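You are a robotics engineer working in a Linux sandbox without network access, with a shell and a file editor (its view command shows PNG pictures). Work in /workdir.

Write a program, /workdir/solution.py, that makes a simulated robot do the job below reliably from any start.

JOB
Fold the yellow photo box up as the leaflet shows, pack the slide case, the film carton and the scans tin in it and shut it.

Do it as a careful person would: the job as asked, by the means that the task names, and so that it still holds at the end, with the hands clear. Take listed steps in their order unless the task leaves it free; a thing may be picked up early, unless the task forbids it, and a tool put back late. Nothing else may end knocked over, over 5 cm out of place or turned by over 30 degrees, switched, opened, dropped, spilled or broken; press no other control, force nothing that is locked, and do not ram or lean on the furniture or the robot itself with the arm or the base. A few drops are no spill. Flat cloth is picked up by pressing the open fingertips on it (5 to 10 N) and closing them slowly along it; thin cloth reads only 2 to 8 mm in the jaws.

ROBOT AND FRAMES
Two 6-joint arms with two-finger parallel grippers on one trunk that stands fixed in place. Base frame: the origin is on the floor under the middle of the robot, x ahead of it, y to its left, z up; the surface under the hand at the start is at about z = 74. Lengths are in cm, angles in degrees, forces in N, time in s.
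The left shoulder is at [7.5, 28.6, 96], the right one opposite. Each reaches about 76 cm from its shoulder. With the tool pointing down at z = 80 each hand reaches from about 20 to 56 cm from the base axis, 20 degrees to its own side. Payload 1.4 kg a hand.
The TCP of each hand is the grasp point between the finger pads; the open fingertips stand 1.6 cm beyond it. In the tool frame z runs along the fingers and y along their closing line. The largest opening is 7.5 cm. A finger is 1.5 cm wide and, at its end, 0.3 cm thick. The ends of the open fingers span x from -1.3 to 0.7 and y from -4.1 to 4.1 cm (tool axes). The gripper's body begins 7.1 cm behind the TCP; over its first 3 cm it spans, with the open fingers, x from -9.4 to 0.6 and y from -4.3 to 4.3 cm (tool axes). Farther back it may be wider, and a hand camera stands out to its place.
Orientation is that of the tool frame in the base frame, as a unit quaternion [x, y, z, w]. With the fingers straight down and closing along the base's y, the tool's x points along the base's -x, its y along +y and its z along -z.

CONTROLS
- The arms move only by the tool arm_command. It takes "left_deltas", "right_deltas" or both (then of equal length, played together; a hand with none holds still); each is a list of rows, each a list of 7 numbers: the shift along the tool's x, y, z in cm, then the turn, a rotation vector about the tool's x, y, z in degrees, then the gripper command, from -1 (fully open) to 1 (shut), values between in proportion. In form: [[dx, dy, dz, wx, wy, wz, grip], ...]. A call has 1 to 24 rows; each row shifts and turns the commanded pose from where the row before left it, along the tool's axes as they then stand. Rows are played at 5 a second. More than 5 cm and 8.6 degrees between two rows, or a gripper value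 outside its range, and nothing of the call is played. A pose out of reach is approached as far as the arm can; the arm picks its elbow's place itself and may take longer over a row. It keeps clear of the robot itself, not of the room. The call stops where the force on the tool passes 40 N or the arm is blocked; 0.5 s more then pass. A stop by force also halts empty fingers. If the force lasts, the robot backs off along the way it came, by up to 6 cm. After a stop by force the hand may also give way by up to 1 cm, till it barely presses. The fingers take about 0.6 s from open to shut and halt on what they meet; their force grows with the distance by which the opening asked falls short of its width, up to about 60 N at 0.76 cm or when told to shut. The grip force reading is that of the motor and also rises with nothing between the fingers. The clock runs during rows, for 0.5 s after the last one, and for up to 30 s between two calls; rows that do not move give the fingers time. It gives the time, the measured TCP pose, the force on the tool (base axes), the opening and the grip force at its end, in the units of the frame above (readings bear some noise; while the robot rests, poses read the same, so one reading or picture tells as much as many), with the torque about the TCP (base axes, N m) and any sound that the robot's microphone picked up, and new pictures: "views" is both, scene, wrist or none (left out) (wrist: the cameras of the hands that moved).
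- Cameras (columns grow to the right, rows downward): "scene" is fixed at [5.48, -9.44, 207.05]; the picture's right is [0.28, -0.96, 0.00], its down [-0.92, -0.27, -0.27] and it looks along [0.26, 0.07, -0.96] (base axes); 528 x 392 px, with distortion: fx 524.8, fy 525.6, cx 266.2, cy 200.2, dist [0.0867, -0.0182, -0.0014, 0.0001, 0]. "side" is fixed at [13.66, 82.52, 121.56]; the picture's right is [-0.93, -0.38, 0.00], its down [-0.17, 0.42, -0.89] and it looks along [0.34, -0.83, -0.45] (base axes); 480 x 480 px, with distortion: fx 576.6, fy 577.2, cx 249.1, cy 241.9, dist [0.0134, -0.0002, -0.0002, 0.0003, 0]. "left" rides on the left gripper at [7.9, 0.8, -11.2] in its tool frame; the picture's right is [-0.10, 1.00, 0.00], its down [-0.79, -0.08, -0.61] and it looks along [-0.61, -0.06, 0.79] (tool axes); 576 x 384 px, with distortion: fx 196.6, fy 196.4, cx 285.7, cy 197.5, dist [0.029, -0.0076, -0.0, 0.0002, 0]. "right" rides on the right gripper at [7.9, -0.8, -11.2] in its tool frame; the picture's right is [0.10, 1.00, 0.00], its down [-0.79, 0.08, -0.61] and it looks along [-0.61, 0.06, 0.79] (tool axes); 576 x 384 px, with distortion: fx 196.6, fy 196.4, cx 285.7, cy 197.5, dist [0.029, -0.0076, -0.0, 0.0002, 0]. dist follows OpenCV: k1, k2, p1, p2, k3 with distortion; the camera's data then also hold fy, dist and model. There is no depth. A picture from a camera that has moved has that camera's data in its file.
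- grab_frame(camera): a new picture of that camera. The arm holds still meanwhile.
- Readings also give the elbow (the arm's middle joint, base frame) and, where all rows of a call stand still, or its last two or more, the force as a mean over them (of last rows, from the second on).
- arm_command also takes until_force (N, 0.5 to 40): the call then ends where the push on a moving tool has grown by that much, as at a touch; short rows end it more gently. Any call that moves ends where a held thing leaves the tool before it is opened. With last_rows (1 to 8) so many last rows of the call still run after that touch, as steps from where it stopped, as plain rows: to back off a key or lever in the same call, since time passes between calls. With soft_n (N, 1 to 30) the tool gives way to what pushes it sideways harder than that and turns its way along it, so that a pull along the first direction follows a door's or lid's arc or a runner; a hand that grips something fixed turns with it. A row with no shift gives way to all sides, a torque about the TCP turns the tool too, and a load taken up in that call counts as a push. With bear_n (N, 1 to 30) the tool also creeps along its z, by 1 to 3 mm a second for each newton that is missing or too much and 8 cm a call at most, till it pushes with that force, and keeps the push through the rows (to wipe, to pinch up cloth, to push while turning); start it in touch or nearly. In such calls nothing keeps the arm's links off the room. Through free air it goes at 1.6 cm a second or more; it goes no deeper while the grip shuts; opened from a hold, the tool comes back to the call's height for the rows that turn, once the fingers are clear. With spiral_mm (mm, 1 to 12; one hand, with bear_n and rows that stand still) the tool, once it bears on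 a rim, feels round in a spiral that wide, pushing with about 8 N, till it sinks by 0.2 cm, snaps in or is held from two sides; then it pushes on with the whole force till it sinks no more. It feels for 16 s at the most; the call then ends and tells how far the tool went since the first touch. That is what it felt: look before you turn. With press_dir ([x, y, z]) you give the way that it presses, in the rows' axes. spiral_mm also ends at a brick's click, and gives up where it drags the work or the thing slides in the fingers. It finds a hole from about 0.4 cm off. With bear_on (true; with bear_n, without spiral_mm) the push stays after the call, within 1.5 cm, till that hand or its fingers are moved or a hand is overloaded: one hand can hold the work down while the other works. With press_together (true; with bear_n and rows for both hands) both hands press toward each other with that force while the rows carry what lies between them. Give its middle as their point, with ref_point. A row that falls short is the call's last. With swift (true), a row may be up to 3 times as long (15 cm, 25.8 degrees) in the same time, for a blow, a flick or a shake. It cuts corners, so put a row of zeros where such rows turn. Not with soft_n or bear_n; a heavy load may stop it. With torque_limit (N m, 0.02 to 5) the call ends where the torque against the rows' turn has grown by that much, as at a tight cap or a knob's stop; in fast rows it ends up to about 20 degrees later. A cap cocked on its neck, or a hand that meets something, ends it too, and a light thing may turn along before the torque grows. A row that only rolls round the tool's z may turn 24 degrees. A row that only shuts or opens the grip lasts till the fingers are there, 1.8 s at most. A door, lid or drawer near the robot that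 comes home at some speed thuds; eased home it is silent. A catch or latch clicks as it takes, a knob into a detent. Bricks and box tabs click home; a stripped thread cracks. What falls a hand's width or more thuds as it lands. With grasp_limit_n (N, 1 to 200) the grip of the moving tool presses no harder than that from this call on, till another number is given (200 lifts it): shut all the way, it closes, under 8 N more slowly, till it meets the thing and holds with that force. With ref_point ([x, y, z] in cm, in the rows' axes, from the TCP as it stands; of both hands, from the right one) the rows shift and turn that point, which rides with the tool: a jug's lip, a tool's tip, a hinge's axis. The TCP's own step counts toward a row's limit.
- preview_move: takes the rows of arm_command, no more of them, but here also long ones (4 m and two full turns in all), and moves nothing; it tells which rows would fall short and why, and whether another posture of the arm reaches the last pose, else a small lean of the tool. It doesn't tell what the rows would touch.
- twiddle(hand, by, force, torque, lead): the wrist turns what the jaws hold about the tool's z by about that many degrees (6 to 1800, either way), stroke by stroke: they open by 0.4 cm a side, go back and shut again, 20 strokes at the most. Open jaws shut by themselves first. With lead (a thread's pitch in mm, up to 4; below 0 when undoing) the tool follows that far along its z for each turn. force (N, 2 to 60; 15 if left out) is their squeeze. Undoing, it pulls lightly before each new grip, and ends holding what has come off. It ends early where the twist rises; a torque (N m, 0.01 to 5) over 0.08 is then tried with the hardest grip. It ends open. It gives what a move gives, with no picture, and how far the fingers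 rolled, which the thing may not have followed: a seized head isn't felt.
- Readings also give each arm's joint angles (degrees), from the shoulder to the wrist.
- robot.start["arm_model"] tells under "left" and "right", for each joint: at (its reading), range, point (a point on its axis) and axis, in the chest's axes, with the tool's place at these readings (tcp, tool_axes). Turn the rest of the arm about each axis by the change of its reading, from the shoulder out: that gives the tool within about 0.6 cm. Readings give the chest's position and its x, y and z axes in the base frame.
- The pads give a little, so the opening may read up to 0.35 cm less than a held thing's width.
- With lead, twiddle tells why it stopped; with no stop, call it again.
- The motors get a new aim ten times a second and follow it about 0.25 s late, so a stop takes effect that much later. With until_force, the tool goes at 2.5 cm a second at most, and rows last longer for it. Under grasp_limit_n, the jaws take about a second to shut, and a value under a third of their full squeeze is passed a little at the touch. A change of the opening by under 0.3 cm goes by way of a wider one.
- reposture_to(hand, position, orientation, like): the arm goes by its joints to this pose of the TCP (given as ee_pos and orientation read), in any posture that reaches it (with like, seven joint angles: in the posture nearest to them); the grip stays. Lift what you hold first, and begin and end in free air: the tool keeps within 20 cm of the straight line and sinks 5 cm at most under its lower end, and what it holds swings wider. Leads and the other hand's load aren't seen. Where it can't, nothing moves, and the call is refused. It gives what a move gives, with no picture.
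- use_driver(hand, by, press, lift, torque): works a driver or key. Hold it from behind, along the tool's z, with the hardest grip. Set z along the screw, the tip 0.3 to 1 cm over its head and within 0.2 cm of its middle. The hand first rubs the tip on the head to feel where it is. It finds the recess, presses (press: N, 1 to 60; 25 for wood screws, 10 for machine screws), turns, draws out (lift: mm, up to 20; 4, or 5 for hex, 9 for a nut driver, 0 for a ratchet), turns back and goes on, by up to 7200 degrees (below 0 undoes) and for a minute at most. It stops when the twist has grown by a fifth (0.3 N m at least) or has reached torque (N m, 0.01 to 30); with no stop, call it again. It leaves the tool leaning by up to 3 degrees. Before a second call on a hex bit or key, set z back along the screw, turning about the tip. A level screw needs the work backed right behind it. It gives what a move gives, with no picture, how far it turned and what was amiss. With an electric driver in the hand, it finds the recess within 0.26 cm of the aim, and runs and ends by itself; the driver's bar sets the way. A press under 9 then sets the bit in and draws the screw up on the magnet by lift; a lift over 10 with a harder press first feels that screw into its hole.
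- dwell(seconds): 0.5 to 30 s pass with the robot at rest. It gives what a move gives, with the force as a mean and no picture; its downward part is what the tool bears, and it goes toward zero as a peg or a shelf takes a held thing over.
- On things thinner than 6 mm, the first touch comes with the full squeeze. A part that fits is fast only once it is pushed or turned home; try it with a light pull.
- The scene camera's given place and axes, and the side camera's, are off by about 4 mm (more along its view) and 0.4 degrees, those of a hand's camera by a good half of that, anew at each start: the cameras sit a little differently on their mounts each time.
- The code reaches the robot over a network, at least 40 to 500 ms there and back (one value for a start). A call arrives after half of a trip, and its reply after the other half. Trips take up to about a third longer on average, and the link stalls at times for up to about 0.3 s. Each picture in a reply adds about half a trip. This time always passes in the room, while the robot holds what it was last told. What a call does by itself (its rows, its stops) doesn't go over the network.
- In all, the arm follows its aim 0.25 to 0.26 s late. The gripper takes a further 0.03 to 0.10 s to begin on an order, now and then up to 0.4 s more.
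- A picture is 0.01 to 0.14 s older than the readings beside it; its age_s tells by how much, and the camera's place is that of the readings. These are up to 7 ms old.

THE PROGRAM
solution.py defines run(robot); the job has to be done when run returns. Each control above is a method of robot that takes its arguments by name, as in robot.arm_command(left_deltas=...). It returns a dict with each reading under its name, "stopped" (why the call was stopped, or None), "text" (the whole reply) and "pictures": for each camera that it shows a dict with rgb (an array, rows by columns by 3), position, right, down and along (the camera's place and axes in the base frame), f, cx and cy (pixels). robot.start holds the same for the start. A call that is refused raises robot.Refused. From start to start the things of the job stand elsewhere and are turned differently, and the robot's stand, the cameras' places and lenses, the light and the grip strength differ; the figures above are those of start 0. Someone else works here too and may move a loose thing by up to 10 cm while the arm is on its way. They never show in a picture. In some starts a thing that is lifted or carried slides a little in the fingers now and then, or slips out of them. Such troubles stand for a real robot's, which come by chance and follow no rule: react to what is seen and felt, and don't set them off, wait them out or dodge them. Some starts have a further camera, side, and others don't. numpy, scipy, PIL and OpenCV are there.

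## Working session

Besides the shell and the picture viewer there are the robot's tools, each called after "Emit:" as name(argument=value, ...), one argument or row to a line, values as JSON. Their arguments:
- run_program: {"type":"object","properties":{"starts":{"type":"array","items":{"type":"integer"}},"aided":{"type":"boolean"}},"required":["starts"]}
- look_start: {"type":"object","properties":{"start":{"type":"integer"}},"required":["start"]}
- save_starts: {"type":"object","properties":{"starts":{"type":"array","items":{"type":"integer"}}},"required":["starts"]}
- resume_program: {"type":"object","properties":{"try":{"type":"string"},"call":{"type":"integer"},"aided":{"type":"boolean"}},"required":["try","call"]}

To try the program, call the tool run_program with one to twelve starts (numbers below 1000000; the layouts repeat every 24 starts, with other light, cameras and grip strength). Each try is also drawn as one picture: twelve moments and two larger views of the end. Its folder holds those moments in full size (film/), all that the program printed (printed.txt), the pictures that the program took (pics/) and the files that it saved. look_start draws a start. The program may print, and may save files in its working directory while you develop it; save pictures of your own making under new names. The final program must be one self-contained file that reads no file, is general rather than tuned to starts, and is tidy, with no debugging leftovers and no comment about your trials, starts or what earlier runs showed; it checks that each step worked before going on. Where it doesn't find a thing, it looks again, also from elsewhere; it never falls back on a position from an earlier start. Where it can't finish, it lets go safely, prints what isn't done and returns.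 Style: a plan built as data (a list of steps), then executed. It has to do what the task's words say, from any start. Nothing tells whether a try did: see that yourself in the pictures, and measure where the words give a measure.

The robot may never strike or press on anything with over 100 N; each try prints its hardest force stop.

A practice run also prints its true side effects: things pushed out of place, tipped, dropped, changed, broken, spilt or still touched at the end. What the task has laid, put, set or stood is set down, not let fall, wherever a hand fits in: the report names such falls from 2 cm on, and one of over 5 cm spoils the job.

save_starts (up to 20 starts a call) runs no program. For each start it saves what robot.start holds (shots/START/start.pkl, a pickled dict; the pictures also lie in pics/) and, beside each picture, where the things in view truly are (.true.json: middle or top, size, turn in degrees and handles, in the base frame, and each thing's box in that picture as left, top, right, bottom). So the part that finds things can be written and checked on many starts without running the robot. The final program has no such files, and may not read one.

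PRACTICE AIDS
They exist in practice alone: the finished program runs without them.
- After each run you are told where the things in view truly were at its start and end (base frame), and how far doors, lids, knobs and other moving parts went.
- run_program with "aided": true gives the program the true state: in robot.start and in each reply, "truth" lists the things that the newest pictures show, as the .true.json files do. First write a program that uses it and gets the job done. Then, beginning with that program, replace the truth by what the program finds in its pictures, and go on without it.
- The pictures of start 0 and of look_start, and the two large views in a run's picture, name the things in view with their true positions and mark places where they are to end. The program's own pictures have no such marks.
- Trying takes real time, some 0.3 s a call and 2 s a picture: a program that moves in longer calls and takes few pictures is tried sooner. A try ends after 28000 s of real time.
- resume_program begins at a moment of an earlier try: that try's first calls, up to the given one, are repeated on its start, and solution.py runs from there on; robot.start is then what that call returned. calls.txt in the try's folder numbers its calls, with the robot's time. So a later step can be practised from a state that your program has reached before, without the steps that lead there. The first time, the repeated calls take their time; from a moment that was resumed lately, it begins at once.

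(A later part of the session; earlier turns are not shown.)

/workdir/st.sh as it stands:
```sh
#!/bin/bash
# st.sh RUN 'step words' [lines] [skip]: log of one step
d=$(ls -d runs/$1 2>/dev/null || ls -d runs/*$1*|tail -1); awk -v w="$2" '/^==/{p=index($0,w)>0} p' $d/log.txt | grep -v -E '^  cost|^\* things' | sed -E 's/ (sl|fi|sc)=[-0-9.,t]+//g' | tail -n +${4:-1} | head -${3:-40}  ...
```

View /tmp/m.png

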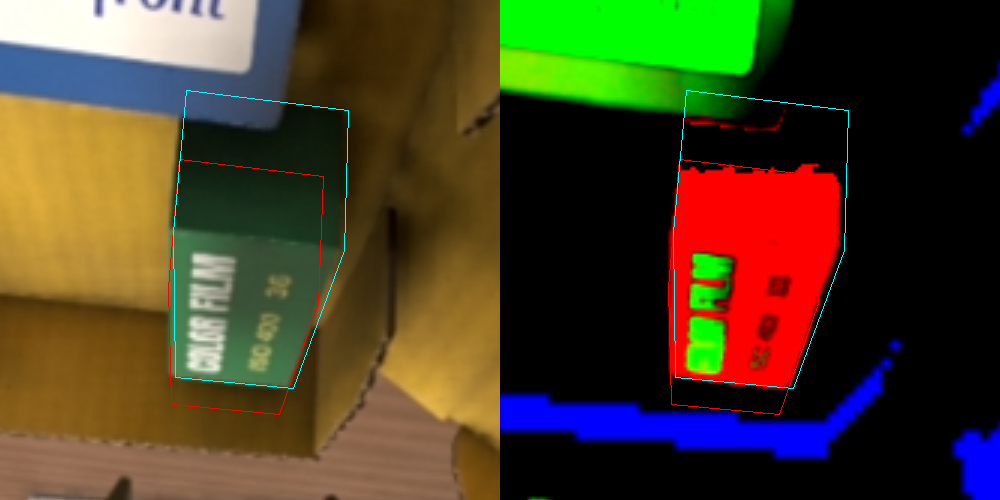

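```bash
cd /workdir; W=150 ./st.sh 048_start29 'shut the lid' 70; echo; W=150 ./st.sh 048_start39 'shut the lid' 60
```

```text
== shut the lid call 418 t=890 LS=89 RS=89 LFE=90 RFE=90 LBE=92 RBE=84 FW=90 WT=82 IW=97 BW=35 FLAP=59 LW=92 RW=93
421 r [-0.1 -13.7 8.5] F[1 -1 -1] g0.0 
422 look right moved [0.0 0.1 0.0] err [-1.8 -0.8 -0.4] 270 WT:91>91(82) IW:90>90(97) RBE:90>90(84) 
423 r [-0.1 -9.8 5.6] F[-1 -1 2] g0.0 
424 r [-0.2 -8.3 4.2] F[-3 -2 1] g0.0 BW=36
425 r [-0.1 -8.2 4.2] F[-1 -0 1] g0.0 
  stance left [  0.   8.   0. 270.] right
427 l a-0.0 I[20.8 12.9] r-37 F[-2 -1 0] g0.0 / [-0.1 -8.2 4.2][1 -0 2] 
428 look left moved [0.0 0.0 -0.1] err [-1.7 -0.8 -0.5] 298 WT:91>91(82) IW:90>90(97) RBE:90>90(84) 
429 l a-0.2 I[14.6 4.9] r-38 F[-2 0 2] g0.0 / [-0.1 -8.2 4.2][1 -0 0] 
430 l a0.1 I[6.5 8.8] r-40 F[3 1 -2] g0.0 / [-0.1 -8.2 4.2][1 -0 0] RBE=87 BW=57 LID=0
431 l a0.0 I[2.3 10.6] r-40 F[-0 0 -2] g0.0 / [-0.1 -8.2 4.2][0 1 0] RBE=89 BW=81 LID=3
432 l a-0.1 I[-1.8 10.4] r-39 F[-1 3 1] g0.0 / [-0.0 -8.3 4.1][-0 -2 0] RFE=91 RBE=90 BW=90 LID=26 B=41.4,3.6,3,z74.4,t2
433 l a-0.1 I[-3.2 9.6] r-38 F[-0 3 3] g0.0 / [-0.0 -8.4 4.0][-0 -1 0] LID=42 B=41.5,3.4,3
434 l a-0.1 I[-3.8 8.9] r-38 F[-1 1 4] g0.0 / [-0.0 -8.4 4.0][1 -1 0] LID=51
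435 l a-0.1 I[-4.2 8.2] r-38 F[-1 1 4] g0.0 / [-0.0 -8.4 4.0][-1 -2 0] LID=62
436 l a-0.1 I[-4.5 7.6] r-38 F[-1 1 6] g0.0 / [-0.0 -8.4 4.0][-1 -3 -0] LID=72
437 l a-0.1 I[-4.5 7.6] r-38 F[2 3 4] g0.0 / [-0.0 -8.4 4.0][-0 -2 0] RFE=90 FLAP=58
438 r [-0.0 -12.4 11.7] F[1 -0 -2] g0.0 / [-0.1 3.1 7.5][-3 2 3] LID=73 FLAP=56
439 look right moved [0.3 -0.0 0.3] err [-1.6 -0.5 -0.2] 276 WT:91>91(82) IW:90>90(97) LID:64>73(73) 
440 l a-0.2 I[-4.5 7.4] r-38 F[-2 0 3] g0.0 / [-0.3 -12.2 11.7][1 -0 -2] LID=75
441 r [-0.1 -9.0 9.8] F[-2 -1 2] g0.0 / [-0.2 3.2 7.4][-3 1 4] 
442 r [0.0 -5.4 8.2] F[-3 -2 2] g0.0 / [-0.1 3.3 7.1][-2 2 3] LBE=89 RBE=89 BW=87 LID=83 B=41.5,3.7,3
443 l a-0.1 I[-4.7 6.8] r-38 F[-3 1 5] g0.0 / [0.1 -5.4 7.6][-0 -0 2] LBE=91 RBE=91 BW=90 LID=84 FLAP=53
444 l a-0.2 I[-4.8 6.6] r-39 F[-2 4 8] g0.0 / [-0.0 -6.4 7.2][0 1 2] RBE=92 LID=85 FLAP=44
445 l a-0.2 I[-4.9 6.4] r-40 F[-4 4 14] g0.0 / [-0.3 -9.7 6.6][-1 1 -1] LID=86 FLAP=34 B=41.5,3.5,3
446 r [-0.0 -12.2 11.9] F[0 -0 -1] g0.0 / [-0.2 2.7 6.4][-3 4 11]
* decide 1 BW=93 LID=84 FLAP=44 
448 l a-0.1 I[-4.8 7.6] r-37 F[2 1 -1] g0.0 / [-0.3 -12.3 12.0][0 0 -2] RBE=91 BW=88 LID=77 FLAP=45 B=41.6,3.5,3
449 r [-0.1 -12.5 11.8] F[1 -1 -2] g0.0 / [-0.1 2.9 7.6][0 1 -0] B=41.5,3.5,3
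450 look right moved [0.1 0.0 -1.0] err [-1.4 -0.5 -0.1] 227 WT:91>91(82) IW:90>90(97) LID:64>76(77) 
451 l a-0.1 I[-4.6 7.5] r-37 F[-2 1 2] g0.0 / [0.0 -12.5 11.8][-0 -0 -2] LID=78 B=41.6,3.5,3
452 r [-0.2 -8.9 9.9] F[-1 -0 1] g0.0 / [-0.1 3.1 7.5][1 -1 3] B=41.5,3.5,3
453 r [-0.0 -4.8 8.3] F[-2 -2 2] g0.0 / [-0.2 3.2 7.4][-1 -0 0] LBE=89 RBE=89 BW=87 LID=82 FLAP=52 B=41.5,4.4,4
454 l a-0.2 I[-4.8 6.9] r-38 F[-3 1 3] g0.0 / [-0.0 -4.9 7.6][-1 -0 2] LBE=90 RBE=90 BW=89 LID=85
455 l a-0.3 I[-5.0 6.6] r-39 F[-0 3 8] g0.0 / [-0.2 -6.2 7.2][-2 0 1] BW=90 FLAP=40
456 l a-0.3 I[-5.1 6.4] r-40 F[-2 6 14] g0.0 / [-0.1 -9.6 6.8][1 -0 1] LID=86 FLAP=30
457 r [-0.1 -12.5 11.7] F[-0 0 -2] g0.0 / [-0.3 2.6 6.4][-2 4 12] FLAP=28 B=41.5,4.3,4
* decide 1 BW=93 LID=84 FLAP=45 
459 l a-0.1 I[-5.4 7.8] r-37 F[1 1 -1] g0.0 / [-0.4 -13.2 11.7][1 0 -2] BW=88 LID=78 FLAP=45 B=41.6,4.3,4
460 r [-0.1 -12.5 11.8] F[0 -0 -2] g0.0 / [-0.1 2.2 7.8][2 -0 -1] LID=77
461 look right moved [-0.1 0.3 -0.9] err [-1.7 -0.3 -0.5] 225 WT:91>91(82) IW:90>90(97) LID:64>76(77) 
462 l a-0.1 I[-5.5 7.8] r-37 F[-3 1 2] g0.0 / [0.2 -12.8 11.8][-0 -1 -2] 
463 r [-0.0 -9.1 9.8] F[-0 -0 2] g0.0 / [-0.1 2.1 7.8][-3 0 3] 
464 r [0.2 -4.3 8.3] F[-4 -2 2] g0.0 / [-0.3 2.2 7.7][-2 1 1] RBE=89 BW=87 LID=82 FLAP=54 B=41.5,6.0,4
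465 l a-0.3 I[-5.7 7.1] r-37 F[-1 2 3] g0.0 / [0.0 -4.5 7.6][-1 -0 1] RBE=90 BW=89 LID=85 FLAP=52
466 l a-0.2 I[-5.9 6.8] r-39 F[-2 3 7] g0.0 / [-0.4 -6.4 7.0][-1 0 0] BW=90 LID=86 FLAP=39 B=41.5,5.9,4
467 l a-0.3 I[-6.0 6.4] r-40 F[1 5 12] g0.0 / [-0.3 -9.8 6.6][1 0 -0] LID=87 FLAP=21 B=41.6,5.9,4
468 r [-0.2 -12.6 11.7] F[1 0 -2] g0.0 / [-0.3 1.7 6.4][-2 4 11] FLAP=19 B=41.6,5.8,4
* decide 1 BW=94 LID=83 FLAP=45 
470 l a-0.3 I[6.9 8.5] r-38 F[-3 -0 1] g0.0 / [-0.7 -13.7 11.8][1 -0 -2] LBE=89 RBE=88 BW=52 LID=53 FLAP=40 B=41.6,6.4,4
471 l a-0.0 I[20.5 12.9] r-38 F[1 -0 -1] g0.0 / [-0.7 -13.7 11.8][1 -1 -2] 
* RECOVER Failed('the flap does not go in')
474 look scene moved [0.1 1.1 -0.5] err [-1.3 -0.3 -0.1] 550 WT:91>91(82) IW:90>90(97) BW:48>64(52) LID:24>36(53) FLAP:60>45(40) 
477 r [-0.2 -13.7 8.6] F[-2 -0 1] g0.0 
478 look right moved [0.0 -0.2 -0.1] err [-1.3 -0.5 -0.1] 303 WT:91>91(82) IW:90>90(97) BW:64>63(52) LID:36>38(53) FLAP:45>45(40) 
479 r [-0.2 -9.7 5.5] F[-3 -1 1] g0.0 
480 r [-0.2 -8.2 4.4] F[-3 -2 1] g0.0 IW=98
481 r [-0.1 -8.2 4.4] F[-1 -1 1] g0.0 
  stance left [  0.   8.   0. 270.] right
483 l a-0.1 I[4.6 20.3] r-37 F[-3 0 -1] g0.0 / [-0.1 -8.2 4.4][0 0 0] 
484 look left moved [-0.1 -0.0 0.0] err [-1.4 -0.5 -0.1] 316 WT:91>91(82) IW:90>91(98) BW:63>51(52) LID:38>53(53) 
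485 l a-0.2 I[-1.8 13.1] r-39 F[-0 7 9] g0.0 / [0.1 -8.4 4.2][-0 -3 1] LBE=90 BW=57 LID=62 B=41.8,6.0,5
486 l a-0.1 I[6.3 9.0] r-40 F[-2 -1 1] g0.0 / [0.0 -8.4 4.2][-1 -1 0] LBE=92 RBE=91 WT=81 BW=52 LID=54 B=41.8,6.2,5
487 l a0.0 I[2.1 10.8] r-40 F[1 1 -1] g0.0 / [-0.0 -8.4 4.3][-1 -1 1] LID=53
488 l a-0.5 I[-1.9 10.5] r-39 F[-1 10 5] g0.0 / [0.2 -8.9 3.8][1 -6 1] RBE=95 BW=66 LID=58 RW=92 B=41.7,5.4,7
489 l a-0.8 I[-3.0 10.3] r-40 F[-3 18 15] g0.0 / [0.5 -9.6 3.2][0 -11 2] LFE=91 RFE=91 RBE=101 BW=67 LID=57 LW=91 B=41.8,4.6,10
490 l a-0.1 I[6.9 8.4] r-38 F[-3 -1 0] g0.0 / [-0.1 -8.4 4.2][0 -1 1] LFE=90 RFE=90 RBE=91 BW=52 LID=53 LW=90 RW=91 B=41.8,6.2,7
491 l a-0.0 I[4.6 20.4] r-38 F[1 -0 -1] g0.0 / [-0.1 -8.4 4.2][-0 0 1] LID=54
* RECOVER Failed('a wing stands on a side wall')

== shut the lid call 524 t=1007 LS=89 RS=89 LFE=90 RFE=90 LBE=89 RBE=91 FW=90 WT=82 IW=97 BW=38 FLAP=56 LW=92 RW=94
527 r [-0.1 -13.7 8.4] F[1 -1 -1] g0.0 
528 look right moved [0.0 -0.0 0.0] err [-0.3 0.7 0.3] 284 WT:92>92(82) IW:90>90(97) 
529 r [0.1 -9.8 5.5] F[-2 -1 1] g0.0 
530 r [-0.1 -8.3 4.3] F[0 -1 2] g0.0 
531 r [0.0 -8.1 4.3] F[1 0 1] g0.0 
  stance left [  0.   0.   0. 270.] right
533 l a-0.2 I[20.6 13.1] r-37 F[1 0 1] g0.0 / [-0.0 -8.1 4.3][0 -1 0]
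534 look left moved [-0.0 -0.0 0.1] err [-0.4 0.7 0.4] 305 WT:92>92(82) IW:90>90(97) 
535 l a-0.1 I[14.3 5.3] r-38 F[-0 -1 1] g0.0 / [-0.0 -8.1 4.3][0 -1 1] 
536 l a-0.0 I[6.5 8.7] r-40 F[2 1 -2] g0.0 / [-0.0 -8.1 4.3][0 -1 -0] BW=56 LID=0
537 l a0.0 I[2.3 10.6] r-40 F[4 1 -2] g0.0 / [-0.0 -8.1 4.3][0 -1 1] BW=79 LID=2
538 l a-0.4 I[-1.9 10.3] r-39 F[3 4 1] g0.0 / [-0.0 -8.2 4.2][-0 -2 0] LBE=90 BW=90 LID=22 B=41.7,5.4,1
539 l a-0.4 I[-3.2 9.5] r-38 F[-1 4 1] g0.0 / [-0.0 -8.2 4.2][1 -1 1] LID=37
540 l a-0.4 I[-3.9 8.9] r-38 F[-3 2 3] g0.0 / [-0.0 -8.2 4.2][0 -1 0] LID=47
541 l a-0.3 I[-4.3 8.2] r-38 F[-1 2 3] g0.0 / [-0.0 -8.2 4.2][-0 -2 -0] LID=56 B=41.8,5.4,1
542 l a-0.3 I[-4.6 7.7] r-38 F[-4 1 4] g0.0 / [-0.0 -8.2 4.2][-0 -1 0] LID=64
543 l a-0.3 I[-4.7 7.6] r-38 F[0 1 3] g0.0 / [-0.1 -8.2 4.2][1 -1 0] LID=66
544 r [-0.0 -12.6 11.6] F[1 0 -2] g0.0 / [-0.3 3.0 7.6][-1 1 3] 
545 look right moved [0.3 -0.3 0.1] err [-0.2 0.6 0.6] 315 WT:92>92(82) IW:90>90(97) 
546 l a-0.4 I[-4.4 7.4] r-38 F[-0 2 3] g0.0 / [-0.2 -12.3 11.6][1 -0 -1] LID=69
547 r [0.1 -8.9 9.9] F[-3 -0 1] g0.0 / [-0.4 3.2 7.3][-1 1 4] LID=70
548 r [0.1 -5.6 8.1] F[-0 -3 2] g0.0 / [-0.1 3.5 7.0][-1 3 3] LBE=89 RBE=89 BW=86 LID=80 FLAP=60 B=41.9,6.0,1
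549 l a-0.1 I[-4.5 6.6] r-37 F[-1 0 4] g0.0 / [0.0 -5.4 7.6][0 -0 1] LBE=90 RBE=90 BW=90 LID=82 FLAP=57
550 l a-0.1 I[-4.7 6.2] r-38 F[-2 3 7] g0.0 / [-0.3 -6.4 7.0][-3 -1 1] RBE=91 LID=85 FLAP=43 B=42.0,6.0,1
551 l a-0.1 I[-4.7 6.0] r-39 F[-3 4 12] g0.0 / [-0.2 -9.6 6.5][3 0 -2] LID=86 FLAP=36 B=42.0,5.9,1
552 r [-0.0 -12.4 11.7] F[-0 0 -2] g0.0 / [-0.1 2.9 6.0][-2 2 10] FLAP=35
* decide 1 BW=92 LID=85 FLAP=44 
554 l a-0.1 I[-5.0 7.4] r-37 F[1 0 -1] g0.0 / [-0.3 -12.9 11.8][0 -1 -1] BW=89 LID=74 FLAP=44
555 r [-0.0 -12.5 11.7] F[1 -0 -1] g0.0 / [-0.1 2.6 7.4][3 1 -1]
556 look right moved [-0.1 0.2 -0.5] err [-0.4 0.7 1.3] 217 WT:92>92(82) IW:90>90(97) LID:64>73(74) 
557 l a-0.1 I[-5.0 7.3] r-37 F[-2 -0 2] g0.0 / [0.1 -12.7 11.7][1 0 -2] BW=88 LID=75
558 r [-0.0 -8.9 9.8] F[0 -0 1] g0.0 / [-0.1 2.7 7.3][-2 -1 2] 
559 r [0.0 -5.0 8.2] F[-4 -4 1] g0.0 / [-0.1 2.9 7.2][-2 1 2] LBE=89 RBE=89 BW=87 LID=81 FLAP=57 B=42.1,7.0,1
560 l a-0.1 I[-5.2 6.6] r-37 F[-2 1 3] g0.0 / [0.1 -4.8 7.6][0 -1 2] LBE=90 RBE=90 BW=90 LID=83 FLAP=55 B=42.1,7.1,1
561 l a-0.1 I[-5.4 6.3] r-38 F[-1 3 7] g0.0 / [-0.0 -6.3 7.1][-0 1 1] LID=85 FLAP=41 B=42.1,7.0,1
562 l a-0.1 I[-5.4 6.0] r-39 F[-1 3 12] g0.0 / [-0.2 -9.7 6.4][3 1 -3] LID=86 FLAP=32 B=42.1,6.9,1
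563 r [-0.2 -12.5 11.5] F[-1 -0 -2] g0.0 / [-0.1 2.3 6.0][-3 2 12] FLAP=30
* decide 1 BW=92 LID=85 FLAP=45 
565 l a-0.2 I[-5.8 7.7] r-37 F[3 1 -1] g0.0 / [-0.7 -13.2 11.6][1 0 -2] BW=88 LID=76 FLAP=44
566 r [0.0 -12.7 11.6] F[-0 -1 -1] g0.0 / [-0.2 1.8 7.7][2 1 -1] LBE=89
567 look right moved [-0.1 0.4 -1.0] err [-0.3 0.8 1.6] 257 WT:92>92(82) IW:90>90(97) LID:64>74(76) 
568 l a-0.2 I[-5.9 7.6] r-36 F[-2 -0 1] g0.0 / [0.4 -13.0 11.6][-0 -0 -2] BW=87
569 r [0.1 -9.1 9.9] F[-0 -1 2] g0.0 / [-0.2 1.7 7.6][-2 -0 2] 
570 r [0.1 -4.3 8.2] F[-2 -2 2] g0.0 / [-0.4 1.9 7.4][-1 1 1] LID=81 FLAP=56 B=42.1,8.6,2
571 l a-0.3 I[-6.1 6.9] r-37 F[-2 1 2] g0.0 / [0.1 -4.3 7.6][-4 -2 2] LBE=90 BW=89 LID=84
572 l a-0.4 I[-6.3 6.4] r-38 F[0 1 6] g0.0 / [-0.3 -6.4 6.9][1 0 -2] BW=90 LID=85 FLAP=40
573 l a-0.3 I[-6.4 6.0] r-39 F[-4 5 12] g0.0 / [-0.4 -9.7 6.3][1 -0 -1] LID=87 FLAP=21 B=42.2,8.5,2
574 r [-0.1 -12.7 11.5] F[-0 -0 -2] g0.0 / [-0.3 1.2 6.0][-4 4 12] B=42.2,8.4,2
* decide 1 BW=93 LID=84 FLAP=46 
576 l a-0.2 I[7.1 8.4] r-38 F[-3 -1 1] g0.0 / [-0.4 -14.0 11.7][1 0 -2] LBE=88 RBE=88 BW=52 LID=53 FLAP=40 B=42.3,9.1,2
577 l a-0.1 I[20.5 12.9] r-38 F[-1 -0 -1] g0.0 / [-0.4 -14.0 11.7][2 -1 -2] 
* RECOVER Failed('the flap does not go in')
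580 look scene moved [0.4 0.4 -1.5] err [-0.1 0.3 0.2] 417 WT:92>92(82) IW:90>90(97) LID:24>39(53) FLAP:60>62(40) 
583 r [-0.1 -13.7 8.6] F[-2 0 2] g0.0 
584 look right moved [-0.1 0.3 0.1] err [-0.2 0.6 0.3] 270 WT:92>92(82) IW:90>90(97) LID:39>39(53) FLAP:62>62(40) 
585 r [0.0 -9.7 5.5] F[-4 -2 2] g0.0 
586 r [-0.1 -8.3 4.2] F[-4 -2 1] g0.0 
587 r [-0.1 -8.3 4.2] F[2 0 0] g0.0 
  stance left [  0.   0.   5. 270.] right
```

```bash
cd /workdir; cat src/g_lfold.py; cat src/h_run.py
```

```text
# ---------------------------------------------------------------- folding
ROLLED = {'front wall': 90, 'wall top': 76, 'inner wall': 103, 'left side': 89, 'right side': 89,
          'left front ear': 90, 'right front ear': 90, 'left back ear': 92, 'right back ear': 88}
UNROLLED = {**ROLLED, 'front wall': 52, 'wall top': 37, 'inner wall': 66, 'left side': 85, 'right side': 85}
SHUT = {'back wall': 88, 'lid': 92, 'flap': 88}
AJAR = [{'back wall': wall, 'lid': lid, 'flap': flap} for wall, lid, flap in ((88, 83, 50), (88, 70, 75), (52, 48, 65), (48, 24, 60))]


class Job(Mover):
    """The folds of the leaflet."""

    def fold(self, name, enough, most):
        """Folds a flat panel up with one hand, pinch by pinch, until it rests at the angle that is enough."""
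        stroke = fold_stroke(name, enough)
        self.take_stance(stroke)
        for _ in range(8):
            if self.angle(name) > enough:
                return self.trace(stroke, self.way(stroke, INNER) + [0, 0, 6, 0, 0, 0])
            self.pinch(stroke, name, most)
        raise Failed(f'the {name} does not stay up')

    def pinch(self, stroke, name, most):
        """Takes a panel as far over as one pinch and one roll of the hand will, and looks where it stays."""
        angle = self.angle(name)
        ways, reached, shut = pinch_ways(span(name), angle, 45 if angle > 4 else 28, most)
        self.set_down(stroke, ways[0])
        ways[:, 2] = self.way(stroke, INNER)[2]
        stopped = self.trace(stroke, ways[1], [0, 0, -stroke.press[0]], gaps=shut, rest=3, grasp_limit_n=14 if angle < 4 else 10)
        stroke.press += -6 if stopped else 0.6 * np.clip(21 - self.arms.force(stroke.hand)[2], -8, 5)
        if not stopped:
            ways[:, :2] = self.way(stroke, INNER)[:2]
            pushes = np.linspace([0, 0, -stroke.press[0]], [0, -4 * (angle > 45), -stroke.press[1]], 5)[1:]
            stopped = self.trace(stroke, ways[2:], pushes, gaps=shut, spin=22, rest=3 if angle > 18 else 0)
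            stroke.press[1] += -6 if stopped else 0.6 * np.clip(21 - self.arms.force(stroke.hand)[2], -8, 5)
        if angle > 55 and not stopped:
            self.arms.wait(12)
        way = self.way(stroke, INNER)
        way[4] = OPEN
        self.trace(stroke, [way, [0, way[1], 1.2, 25, OPEN, INNER], [0, way[1], 2.5, 0, OPEN, INNER]], rest=1)
        if stopped:
            self.arms.swing(stroke.hand, self.arms.goal[stroke.hand])
        self.belief.loosen('box', [0.6, 0.6, 2])
        self.belief.expect(name, max(sprung_back(reached), angle), 8)
        if 'side' in name and angle > 45:
            for ear in family(name)[1:]:
                self.belief.expect(ear, -7, 6)
        self.look(stroke.hand, name)

    def tuck(self, name):
        """Turns an ear in, nearly onto its side wall, so that it springs back to a right angle."""
        side = PANELS[name].parent
        stroke = tuck_stroke(name, self.angle(side))
        self.take_stance(stroke)
        ways = tuck_stroke(name, self.angle(side)).ways
        self.trace(stroke, ways[:2])
        self.trace(stroke, ways[2:10], speed=7, rest=8)
        self.trace(stroke, ways[10:], rest=1)
        self.belief.loosen('box', [0.5, 0.5, 2])
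        self.belief.expect(side, self.angle(side) - 3, 6)
        self.belief.expect(name, 85, 8)
        self.look(stroke.hand, name)
        if self.angle(name) < 68:
            raise Failed(f'the {name} does not stay in')

    def nudge(self, side):
        """Sets a side wall as upright as its crease will leave it."""
        stroke = nudge_stroke(side)
        self.take_stance(stroke)
        self.trace(stroke, stroke.ways[:3], rest=3)
        self.trace(stroke, stroke.ways[3:])
        self.belief.expect(side, 84, 3)

    def raise_front(self):
        """Hooks the lifted edge of the inner wall and takes the front wall upright."""
        if self.angle('inner wall') < 12:
            self.fold('inner wall', 14, 144)
        stroke, (ways, pushes) = raise_stroke(), front_ways(RAISING)
        self.take_stance(stroke)
        self.approach(stroke, stroke.ways[1])
        self.trace(stroke, ways, pushes, speed=5, rest=8)
        self.trace(stroke, [ways[-2], ways[-3] + [0, 2, 1, 0, 0, 0], ways[-3] + [0, 4, 4, 10, 0, 0]], rest=1)
        self.belief.loosen('box', [0.4, 0.4, 1.5])
        self.belief.expect('front wall', 48, 6)
        self.belief.expect('inner wall', 25, 5)
        self.look(stroke.hand, 'front wall')
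        if self.angle('front wall') < 28:
            raise Failed('the front wall did not come up')

    def roll_front(self):
        """Rolls the wall top and the inner wall over the ears and presses the inner wall's tabs into the base."""
        if self.angle('front wall') < 75:
            self.roll()
        if self.arms.clicks < 2:
            self.lock_front()
        for name in family('front wall'):
            self.belief.expect(name, 90, 2)

    def roll(self):
        stroke, (ways, pushes) = roll_stroke(), front_ways(ROLLING)
        self.take_stance(stroke)
        hand, self.arms.clicks = stroke.hand, 0
        if self.angle('wall top') < 25:
            self.approach(stroke, stroke.ways[1])
            self.trace(stroke, ways, pushes, speed=4)
        else:
            self.trace(stroke, RESUMING[:2])
            self.trace(stroke, RESUMING[2:], [0, -3, 0], speed=4)
        self.trace(stroke, DRAGGING[0], [0, 1, -4], speed=4, grasp_limit_n=20)
        self.let_go()
        for way in DRAGGING[1:]:
            if self.trace(stroke, way, [0, 0, -3], speed=3):
                self.trace(stroke, way, [0, 0, -3], speed=3)
        self.trace(stroke, TAMPING[0], gaps=0.0, rest=6, grasp_limit_n=30)
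        self.trace(stroke, TAMPING[1], gaps=0.0, spin=20, grasp_limit_n=8)
        for newtons, gap in ((10, 0.0), (22, 0.0), (27, 0.0), (24, 1.1), (8, 1.1), (26, 1.1)):
            self.trace(stroke, TAMPING[2], [0, 0, -newtons], gap, RAIL, speed=2, spin=10, rest=3)
            if self.arms.clicks >= 2 and newtons > 20:
                break
        self.trace(stroke, TAMPING[1], gaps=2.5, spin=10)
        self.trace(stroke, [0, 0, 9, 0, 4, MIDDLE], rest=1)
        self.belief.loosen('box', [0.5, 1, 2])
        self.find_front(hand)

    def find_front(self, hand):
        """Looks whether the inner wall has stayed in."""
        if self.belief.decide(self.view(hand), [ROLLED] if self.arms.clicks >= 2 else [ROLLED, UNROLLED]) != 0:
            for name, angle in (ROLLED if self.arms.clicks >= 2 else UNROLLED).items():
                self.belief.expect(name, angle, 6)
            raise Failed('the inner wall does not stay in')

    def lock_front(self):
        """Presses the wall top down until both tabs have clicked into their slots."""
        stroke = lock_stroke()
        self.take_stance(stroke)
        for along in (0, -4.5, 4.5):
            ways = stroke.ways + [along, 0, 0, 0, 0, 0]
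            self.approach(stroke, ways[1])
            for newtons in (8, 15, 22):
                self.trace(stroke, ways[2], [0, 0, -newtons], speed=2, rest=2)
            self.trace(stroke, ways[0], rest=1)
            if self.arms.clicks >= 2:
                return
            self.find_front(stroke.hand)
        raise Failed('the tabs did not click')

    def raise_back(self):
        """Takes the lid by a wing and swings the back wall upright, long enough for its crease to set."""
        stroke = lift_stroke()
        self.take_stance(stroke)
        self.approach(stroke, stroke.ways[0] - [0, 1, 1.5, 0, 0, 0])
        self.trace(stroke, stroke.ways[1])
        self.arms.grip(stroke.hand, 0.0, rows=4, grasp_limit_n=10)
        for way in stroke.ways[2:]:
            self.trace(stroke, way, gaps=0.0)
        self.arms.wait(15)
        way = np.array([self.way(stroke, MIDDLE)[0] + 1.9, *stroke.ways[-1, 1:4], 3.0, MIDDLE])
        self.trace(stroke, way, speed=3, rest=2)
        self.belief.expect('back wall', 40, 6)
        self.belief.expect('lid', 0, 4)
        self.belief.expect('left wing', 91, 3)
        self.trace(stroke, way + [0, 0, 3, -10, 0, 0], rest=1)
        self.let_go()
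        self.belief.loosen('box', [0.5, 0.5, 2])
        self.look(stroke.hand, 'back wall')
        if self.angle('back wall') < 24:
            raise Failed('the back wall did not come up')

    def shut(self):
        """Shuts the lid, and looks from where it shows against the table whether it stays so."""
        self.press_lid(self.lower_lid() if self.angle('lid') < 65 else None)
        p, R = self.belief.box()
        self.park('left')
        self.go('right', p + R @ [-6, -10, 13], DOWN)
        self.arms.wait(5)
        self.belief.loosen('box', [0.5, 0.8, 2])
        if self.belief.decide(self.view('right'), [SHUT, *AJAR]) != 0 or self.angle('back wall') + self.angle('lid') < 172:
            raise Failed('the lid does not stay shut')

    def press_lid(self, stroke):
        """Keeps the lid pressed home until its creases have set."""
        if not stroke:
            stroke = press_stroke()
            self.take_stance(stroke)
        (way,), (push,) = lid_ways([(90, 92)], self.reach_on_lid(stroke))
        self.insist(stroke, way, push, speed=2)
        self.arms.wait(25)
        self.trace(stroke, way + [0, 0, 1.5, 0, 0, 0], speed=1)
        self.trace(stroke, way + [0, 3, 7, 0, 0, 0])
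        self.arms.leaning.clear()
        for name, angle in SHUT.items():
            self.belief.expect(name, angle, 4)

    def lower_lid(self):
        """Pushes the back wall upright and the lid down; the other hand stops the box, then guides the flap in."""
        stroke, (ways, pushes) = shut_stroke(self.angle('back wall'), self.angle('lid')), lid_ways(SHUTTING)
        self.take_stance(stroke)
        self.trace(stroke, stroke.ways[1])
        for way, push in zip(ways, pushes):
            self.trace(stroke, way, push, speed=5)
            if norm(self.arms.force(stroke.hand)) > 16:
                self.back_off(stroke)
                raise Failed('a wing stands on a side wall')
        poke = Stroke('front wall', [], np.zeros((1, 4)), ())
        poke.adopt(self.belief.box(), self.holding, self.arms.pose(self.holding)[1])
        self.holding = None
        self.arms.leaning = set(HANDS)
        if not any(self.guide_flap(stroke, poke, depth) for depth in (0.2, 0.7, 1.2)):
            self.back_off(stroke)
            raise Failed('the flap does not go in')
        return stroke

    def back_off(self, stroke):
        """Lets the lid come up again."""
        self.trace(stroke, lid_ways(SHUTTING[3::-1])[0])
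        self.trace(stroke, stroke.ways[1::-1])
        self.belief.loosen('box', [1, 2, 3])
        for name, angle in AJAR[-1].items():
            self.belief.expect(name, angle, 8)

    def reach_on_lid(self, stroke):
        return np.clip(-self.way(stroke, MIDDLE)[1], 3.5, 6.5)

    def guide_flap(self, stroke, poke, depth):
        """With the lid held ajar, bends the flap in past the front wall and lowers the lid onto it; tells whether it is in."""
        ahead = foremost(self.belief.box()[1].T @ self.arms.pose(poke.hand)[1]) @ poke.axes
        flap = np.array([[0, out - ahead[1], up - ahead[2], 0, 0, MIDDLE] for out, up in (
            (4.5, 8), (4.3, 12.3), (0.8, 10.3), (-2.3 - depth, 8.6), (-2.1 - depth, 7.7), (-1.3, 7.2), (1.5, 7.0))])
        (way,), (push,) = lid_ways([(90, 65)], self.reach_on_lid(stroke))
        self.trace(stroke, way, push)
        self.trace(poke, flap[:2], rest=2)
        self.belief.loosen('box', [0.4, 1, 2])
        for name, angle, spread in (('back wall', 88, 3), ('lid', 64, 5), ('flap', min(self.angle('flap'), 65), 6)):
            self.belief.expect(name, angle, spread)
        self.look(poke.hand)
        lid, pushes = lid_ways([(90, angle) for angle in (66, 72, 79, 87)], self.reach_on_lid(stroke))
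        self.insist(stroke, lid[0], pushes[0], speed=3)
        self.trace(poke, flap[2])
        push = self.insist(poke, flap[3], [0, -4, -1], speed=3)
        for k, share in ((1, 1), (2, 1), (3, 0)):
            courses = self.course(stroke, lid[k], pushes[k] + [0, -2 * share, 0]), self.course(poke, flap[k + 3], push * share)
            self.arms.send({course[0]: self.arms.rows(*course, least=9 - 4 * share) for course in courses})
        self.trace(poke, flap[:2], rest=2)
        down = self.way(stroke, MIDDLE)[2] < lid[2, 2] + 0.2
        self.belief.loosen('box', [0.4, 0.8, 2])
        return self.belief.decide(self.view(poke.hand), [{**SHUT, 'lid': 87}, *AJAR[:2]]) == 0 and down


# ---------------------------------------------------------------- the plan
class Step:
    """What to do, the stroke that has to be within reach for it, and the angles that it leaves."""

    def __init__(self, words, action, args, stroke, leaves):
        self.words, self.action, self.args, self.stroke, self.leaves = words, action, args, stroke, leaves


def fold_step(name, enough, most):
    return Step(f'fold the {name} up', Job.fold, (name, enough, most), fold_stroke(name, enough), {name: enough + 6})


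def make_plan(job):
    """The steps in the leaflet's order; of the two sides, the one that is easier to reach comes first."""
    sides = [fold_step(side, 79, 144) for side in ('right side', 'left side')]
    sides.sort(key=lambda step: min(job.consider(step.stroke, job.belief.box(), job.things)[0], 20)
               + 20 * (not job.supported(step.stroke, job.belief['box'])))
    ears = [f'{side} {end} ear' for end in ('back', 'front') for side in ('left', 'right')]
    return [
        *sides,
        Step('lift the edge of the inner wall', Job.fold, ('inner wall', 14, 144), fold_stroke('inner wall', 14), {'inner wall': 20}),
        *[Step(f'turn the {ear} in', Job.tuck, (ear,), tuck_stroke(ear), {ear: 88}) for ear in ears],
        Step('fold the front wall up', Job.raise_front, (), raise_stroke(), {'front wall': 46}),
        *[Step(f'set the {side} upright', Job.nudge, (side,), nudge_stroke(side), {}) for side in ('left side', 'right side')],
        Step('roll the inner wall over the ears', Job.roll_front, (), roll_stroke(), ROLLED),
        fold_step('left wing', 88, 155), fold_step('right wing', 88, 155), fold_step('flap', 45, 108),
        Step('fold the back wall up', Job.raise_back, (), lift_stroke(), {'back wall': 38}),
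        *[Step(f'pack the {thing.name}', Job.pack, (thing,), pack_stroke(), {}) for thing in job.things],
        Step('shut the lid', Job.shut, (), shut_stroke(), {})]


def carry_out(job, steps):
    """Does the first of the steps; where it fails, looks at everything anew and tries again."""
    step, trouble = steps[0], None
    for _ in range(7):
        try:
            if isinstance(trouble, OutOfReach):
                job.relocate([Step(step.words, step.action, step.args, trouble.stroke, step.leaves), *steps[1:]])
            return step.action(job, *step.args)
        except OutOfReach as error:
            trouble = error
        except Failed as error:
            trouble = error
            job.recover()
    raise trouble


def run(robot):
    job, plan = Job(robot), None
    try:
        job.survey()
        plan = make_plan(job)
        while plan:
            carry_out(job, plan)
            plan.pop(0)
        print('The box is folded, packed and shut.')
    except (Failed, robot.Refused) as error:
        print(f'Stopped: {error}. Not done:', '; '.join(step.words for step in plan) if plan else 'the whole job')
    try:
        job.withdraw()
    except (Failed, robot.Refused) as error:
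        print(f'The hands could not be taken all the way back: {error}')
```

```bash
cd /workdir; for r in 048_start25 048_start36; do W=135 ./st.sh $r 'shut the lid' 17 16; echo; done; cat src/c_box.py | sed -n 1,62p
```

```text
507 l a-0.0 I[-4.3 8.4] r-39 F[-0 1 3] g0.0 / [-0.1 -8.4 4.3][0 -2 0] LID=52
508 l a-0.0 I[-4.7 7.8] r-38 F[-3 1 3] g0.0 / [-0.1 -8.4 4.3][0 -2 0] LID=60
509 l a-0.0 I[-4.7 7.8] r-38 F[1 1 2] g0.0 / [-0.1 -8.4 4.3][0 -1 0] LID=61
510 r [0.0 -12.5 12.0] F[1 1 -2] g0.0 / [-0.0 2.9 7.8][1 -0 2] 
511 look right moved [-0.1 -0.0 0.1] err [-0.8 0.2 0.1] 305 WT:90>90(83) IW:90>89(96) 
512 l a0.0 I[-4.8 7.7] r-38 F[1 -0 2] g0.0 / [0.1 -12.6 12.0][0 -0 -2] LID=63
513 r [-0.1 -9.0 10.2] F[-1 0 1] g0.0 / [0.0 2.9 7.7][2 1 3] 
514 r [-0.0 -5.6 8.1] F[-3 -5 0] g0.0 / [0.0 3.0 7.5][-2 2 4] BW=88 LID=67 FLAP=120
515 l a0.0 I[-4.9 7.2] r-38 F[-1 2 6] g0.0 / [-0.1 -5.8 7.2][-2 -4 1] BW=89 LID=70 FLAP=124
516 l a0.0 I[-4.8 6.3] r-38 F[-1 2 6] g0.0 / [-0.1 -6.9 6.7][-2 -4 1] LBE=89 RBE=89 BW=87 LID=85 FLAP=92 RW=88 B=37.8,6.2,3
517 l a0.1 I[-4.8 5.6] r-38 F[-1 -0 7] g0.0 / [-0.2 -9.6 6.5][2 2 -1] LBE=90 RBE=90 BW=88 LID=93 FLAP=87
518 r [-0.1 -12.3 11.8] F[-0 1 -1] g0.0 / [0.1 2.8 5.5][0 -1 5] LS=90 RS=90 LID=94 FLAP=86
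* decide 0 BW=89 LID=91 FLAP=88 
520 l a0.0 I[-5.0 5.4] r-39 F[-2 2 10] g0.0 / [-0.1 -12.5 11.9][-1 -0 -1] BW=89
521 l a-0.0 I[-5.1 5.3] r-39 F[-2 1 10] g0.0 / [-0.1 -12.5 11.9][1 -1 -1] 
522 l a0.0 I[-5.0 5.3] r-39 F[0 -0 10] g0.0 / [-0.1 -12.5 11.9][1 1 -1] 
523 l a0.0 I[-5.0 5.3] r-39 F[1 1 10] g0.0 / [-0.1 -12.5 12.0][1 0 -1]

486 l a0.0 I[-4.4 8.2] r-38 F[-2 2 4] g0.0 / [-0.0 -8.3 4.1][-1 -2 0] WT=83 LID=56 FLAP=56
487 l a-0.0 I[-4.7 7.5] r-38 F[-0 2 3] g0.0 / [-0.0 -8.3 4.1][-1 -1 0] LID=66
488 l a0.0 I[-4.8 7.4] r-38 F[0 1 1] g0.0 / [-0.0 -8.3 4.1][-0 -1 1] LID=68
489 r [-0.1 -12.5 11.8] F[1 1 -1] g0.0 / [-0.0 2.9 7.4][-0 1 0] 
490 look right moved [0.1 0.3 -0.5] err [0.4 0.0 -0.1] 316 WT:91>91(83) IW:90>90(96) LBE:85>85(90) 
491 l a-0.2 I[-5.0 7.5] r-37 F[-3 1 1] g0.0 / [0.0 -12.8 11.8][1 -0 -2] LID=67
492 r [-0.0 -9.1 9.9] F[-0 -1 1] g0.0 / [-0.2 2.6 7.5][-3 1 3] 
493 r [-0.0 -5.8 7.8] F[-3 -6 1] g0.0 / [-0.2 2.8 7.3][-1 4 4] LBE=89 RBE=89 BW=86 LID=74 FLAP=116 B=34.6,8.5,6
494 l a-0.2 I[-5.1 7.1] r-38 F[-2 4 7] g0.0 / [-0.1 -5.9 6.9][1 -3 1] BW=87 LID=76 FLAP=123
495 l a-0.2 I[-5.2 6.3] r-38 F[-3 3 7] g0.0 / [-0.1 -7.0 6.6][0 -4 1] LID=86 FLAP=92 RW=94 B=34.6,8.6,6
496 l a-0.0 I[-5.1 5.4] r-38 F[-2 0 6] g0.0 / [-0.2 -9.7 6.5][1 0 -1] LBE=90 RBE=90 BW=88 LID=94 FLAP=85
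497 r [0.1 -12.5 11.6] F[0 -1 -3] g0.0 / [-0.0 2.5 5.4][-3 0 7] LS=90 RS=90 FLAP=86
* decide 0 BW=88 LID=93 FLAP=88 
499 l a-0.1 I[-5.7 5.4] r-39 F[-0 2 11] g0.0 / [0.1 -12.8 11.9][-0 -1 -2] BW=90 LID=92 FLAP=89
500 l a-0.1 I[-5.7 5.4] r-39 F[-1 1 8] g0.0 / [0.1 -12.8 11.9][-0 -2 -2] 
501 l a-0.1 I[-5.6 5.3] r-39 F[-0 -1 10] g0.0 / [0.1 -12.8 11.9][0 2 -1] LID=93 FLAP=88
502 l a-0.0 I[-5.6 5.3] r-39 F[-0 1 9] g0.0 / [0.1 -12.8 12.0][0 0 -1]

# ---------------------------------------------------------------- the blank
CARD, WALL = 0.27, 5.3


class Panel:
    """A convex piece of the flat blank, hinged to its parent."""

    def __init__(self, parent, hinge, out, corners):
        self.parent = parent
        self.hinge = np.array([*hinge, CARD / 2])
        self.out = np.array([*out, 0.0])
        self.axis = np.cross(self.out, Z)
        corners = np.array([[x, y, CARD / 2] for x, y in corners])
        if np.cross(corners[1] - corners[0], corners[2] - corners[1])[2] < 0:
            corners = corners[::-1]
        self.corners = corners
        edges = np.roll(corners, -1, 0) - corners
        self.normals = unit(np.cross(edges, Z))
        rim = [(c + e * t, n) for c, e, n in zip(corners, edges, self.normals)
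               for t in (np.arange(int(norm(e) / 0.4) + 1) + 0.5) / (int(norm(e) / 0.4) + 1)]
        self.rim, self.rim_normals = map(np.array, zip(*rim))
        grid = np.stack(np.meshgrid(np.arange(-13.65, 14, 0.7), np.arange(-18.9, 32, 0.7), CARD / 2), -1).reshape(-1, 3)
        self.face = grid[self.outside(grid) < -0.1]

    def outside(self, points):
        return (points @ self.normals.T - (self.corners * self.normals).sum(1)).max(-1)


def make_panels():
    def strip(y0, w0, y1, w1):
        return [(-w0, y0), (w0, y0), (w1, y1), (-w1, y1)]

    panels = {
        'base': Panel(None, (0, 0), (0, 1), strip(-7.65, 8.65, 7.65, 8.65)),
        'front wall': Panel('base', (0, -7.65), (0, -1), strip(-7.65, 8.78, -12.97, 8.78)),
        'wall top': Panel('front wall', (0, -12.97), (0, -1), strip(-12.97, 8.4, -13.64, 8.4)),
        'inner wall': Panel('wall top', (0, -13.64), (0, -1), strip(-13.64, 8.4, -18.73, 8.13)),
        'back wall': Panel('base', (0, 7.65), (0, 1), strip(7.65, 8.6, 12.95, 8.6)),
        'lid': Panel('back wall', (0, 12.95), (0, 1), strip(12.95, 8.25, 27.2, 8.25)),
        'flap': Panel('lid', (0, 27.2), (0, 1), strip(27.2, 7.75, 31.75, 6.55))}
    wing = [(8.2, 13.5), (9.2, 13.8), (10.2, 14.6), (11.3, 16.1), (12.7, 18.65), (12.7, 24.9), (8.2, 26.6)]
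    ear = [(9.0, 7.33), (13.8, 7.33), (13.8, 11.3), (12.75, 13.28), (9.0, 13.28)]
    for side, s in (('left', -1), ('right', 1)):
        panels[side + ' side'] = Panel('base', (8.65 * s, 0), (s, 0),
                                       [(8.65 * s, -7.33), (13.97 * s, -7.33), (13.97 * s, 7.33), (8.65 * s, 7.33)])
        panels[side + ' wing'] = Panel('lid', (8.2 * s, 21.7), (s, 0), [(x * s, y) for x, y in wing])
        for end, e in (('front', -1), ('back', 1)):
            panels[f'{side} {end} ear'] = Panel(side + ' side', (11.3 * s, 7.33 * e), (0, e),
                                                [(x * s, y * e) for x, y in ear])
    return panels


PANELS = make_panels()


def family(name):
    """A panel and all that hang on it."""
    return [name] + [kin for child, panel in PANELS.items() if panel.parent == name for kin in family(child)]


def span(name):
    """How far from its hinge a panel ends, with all that hang on it."""
```

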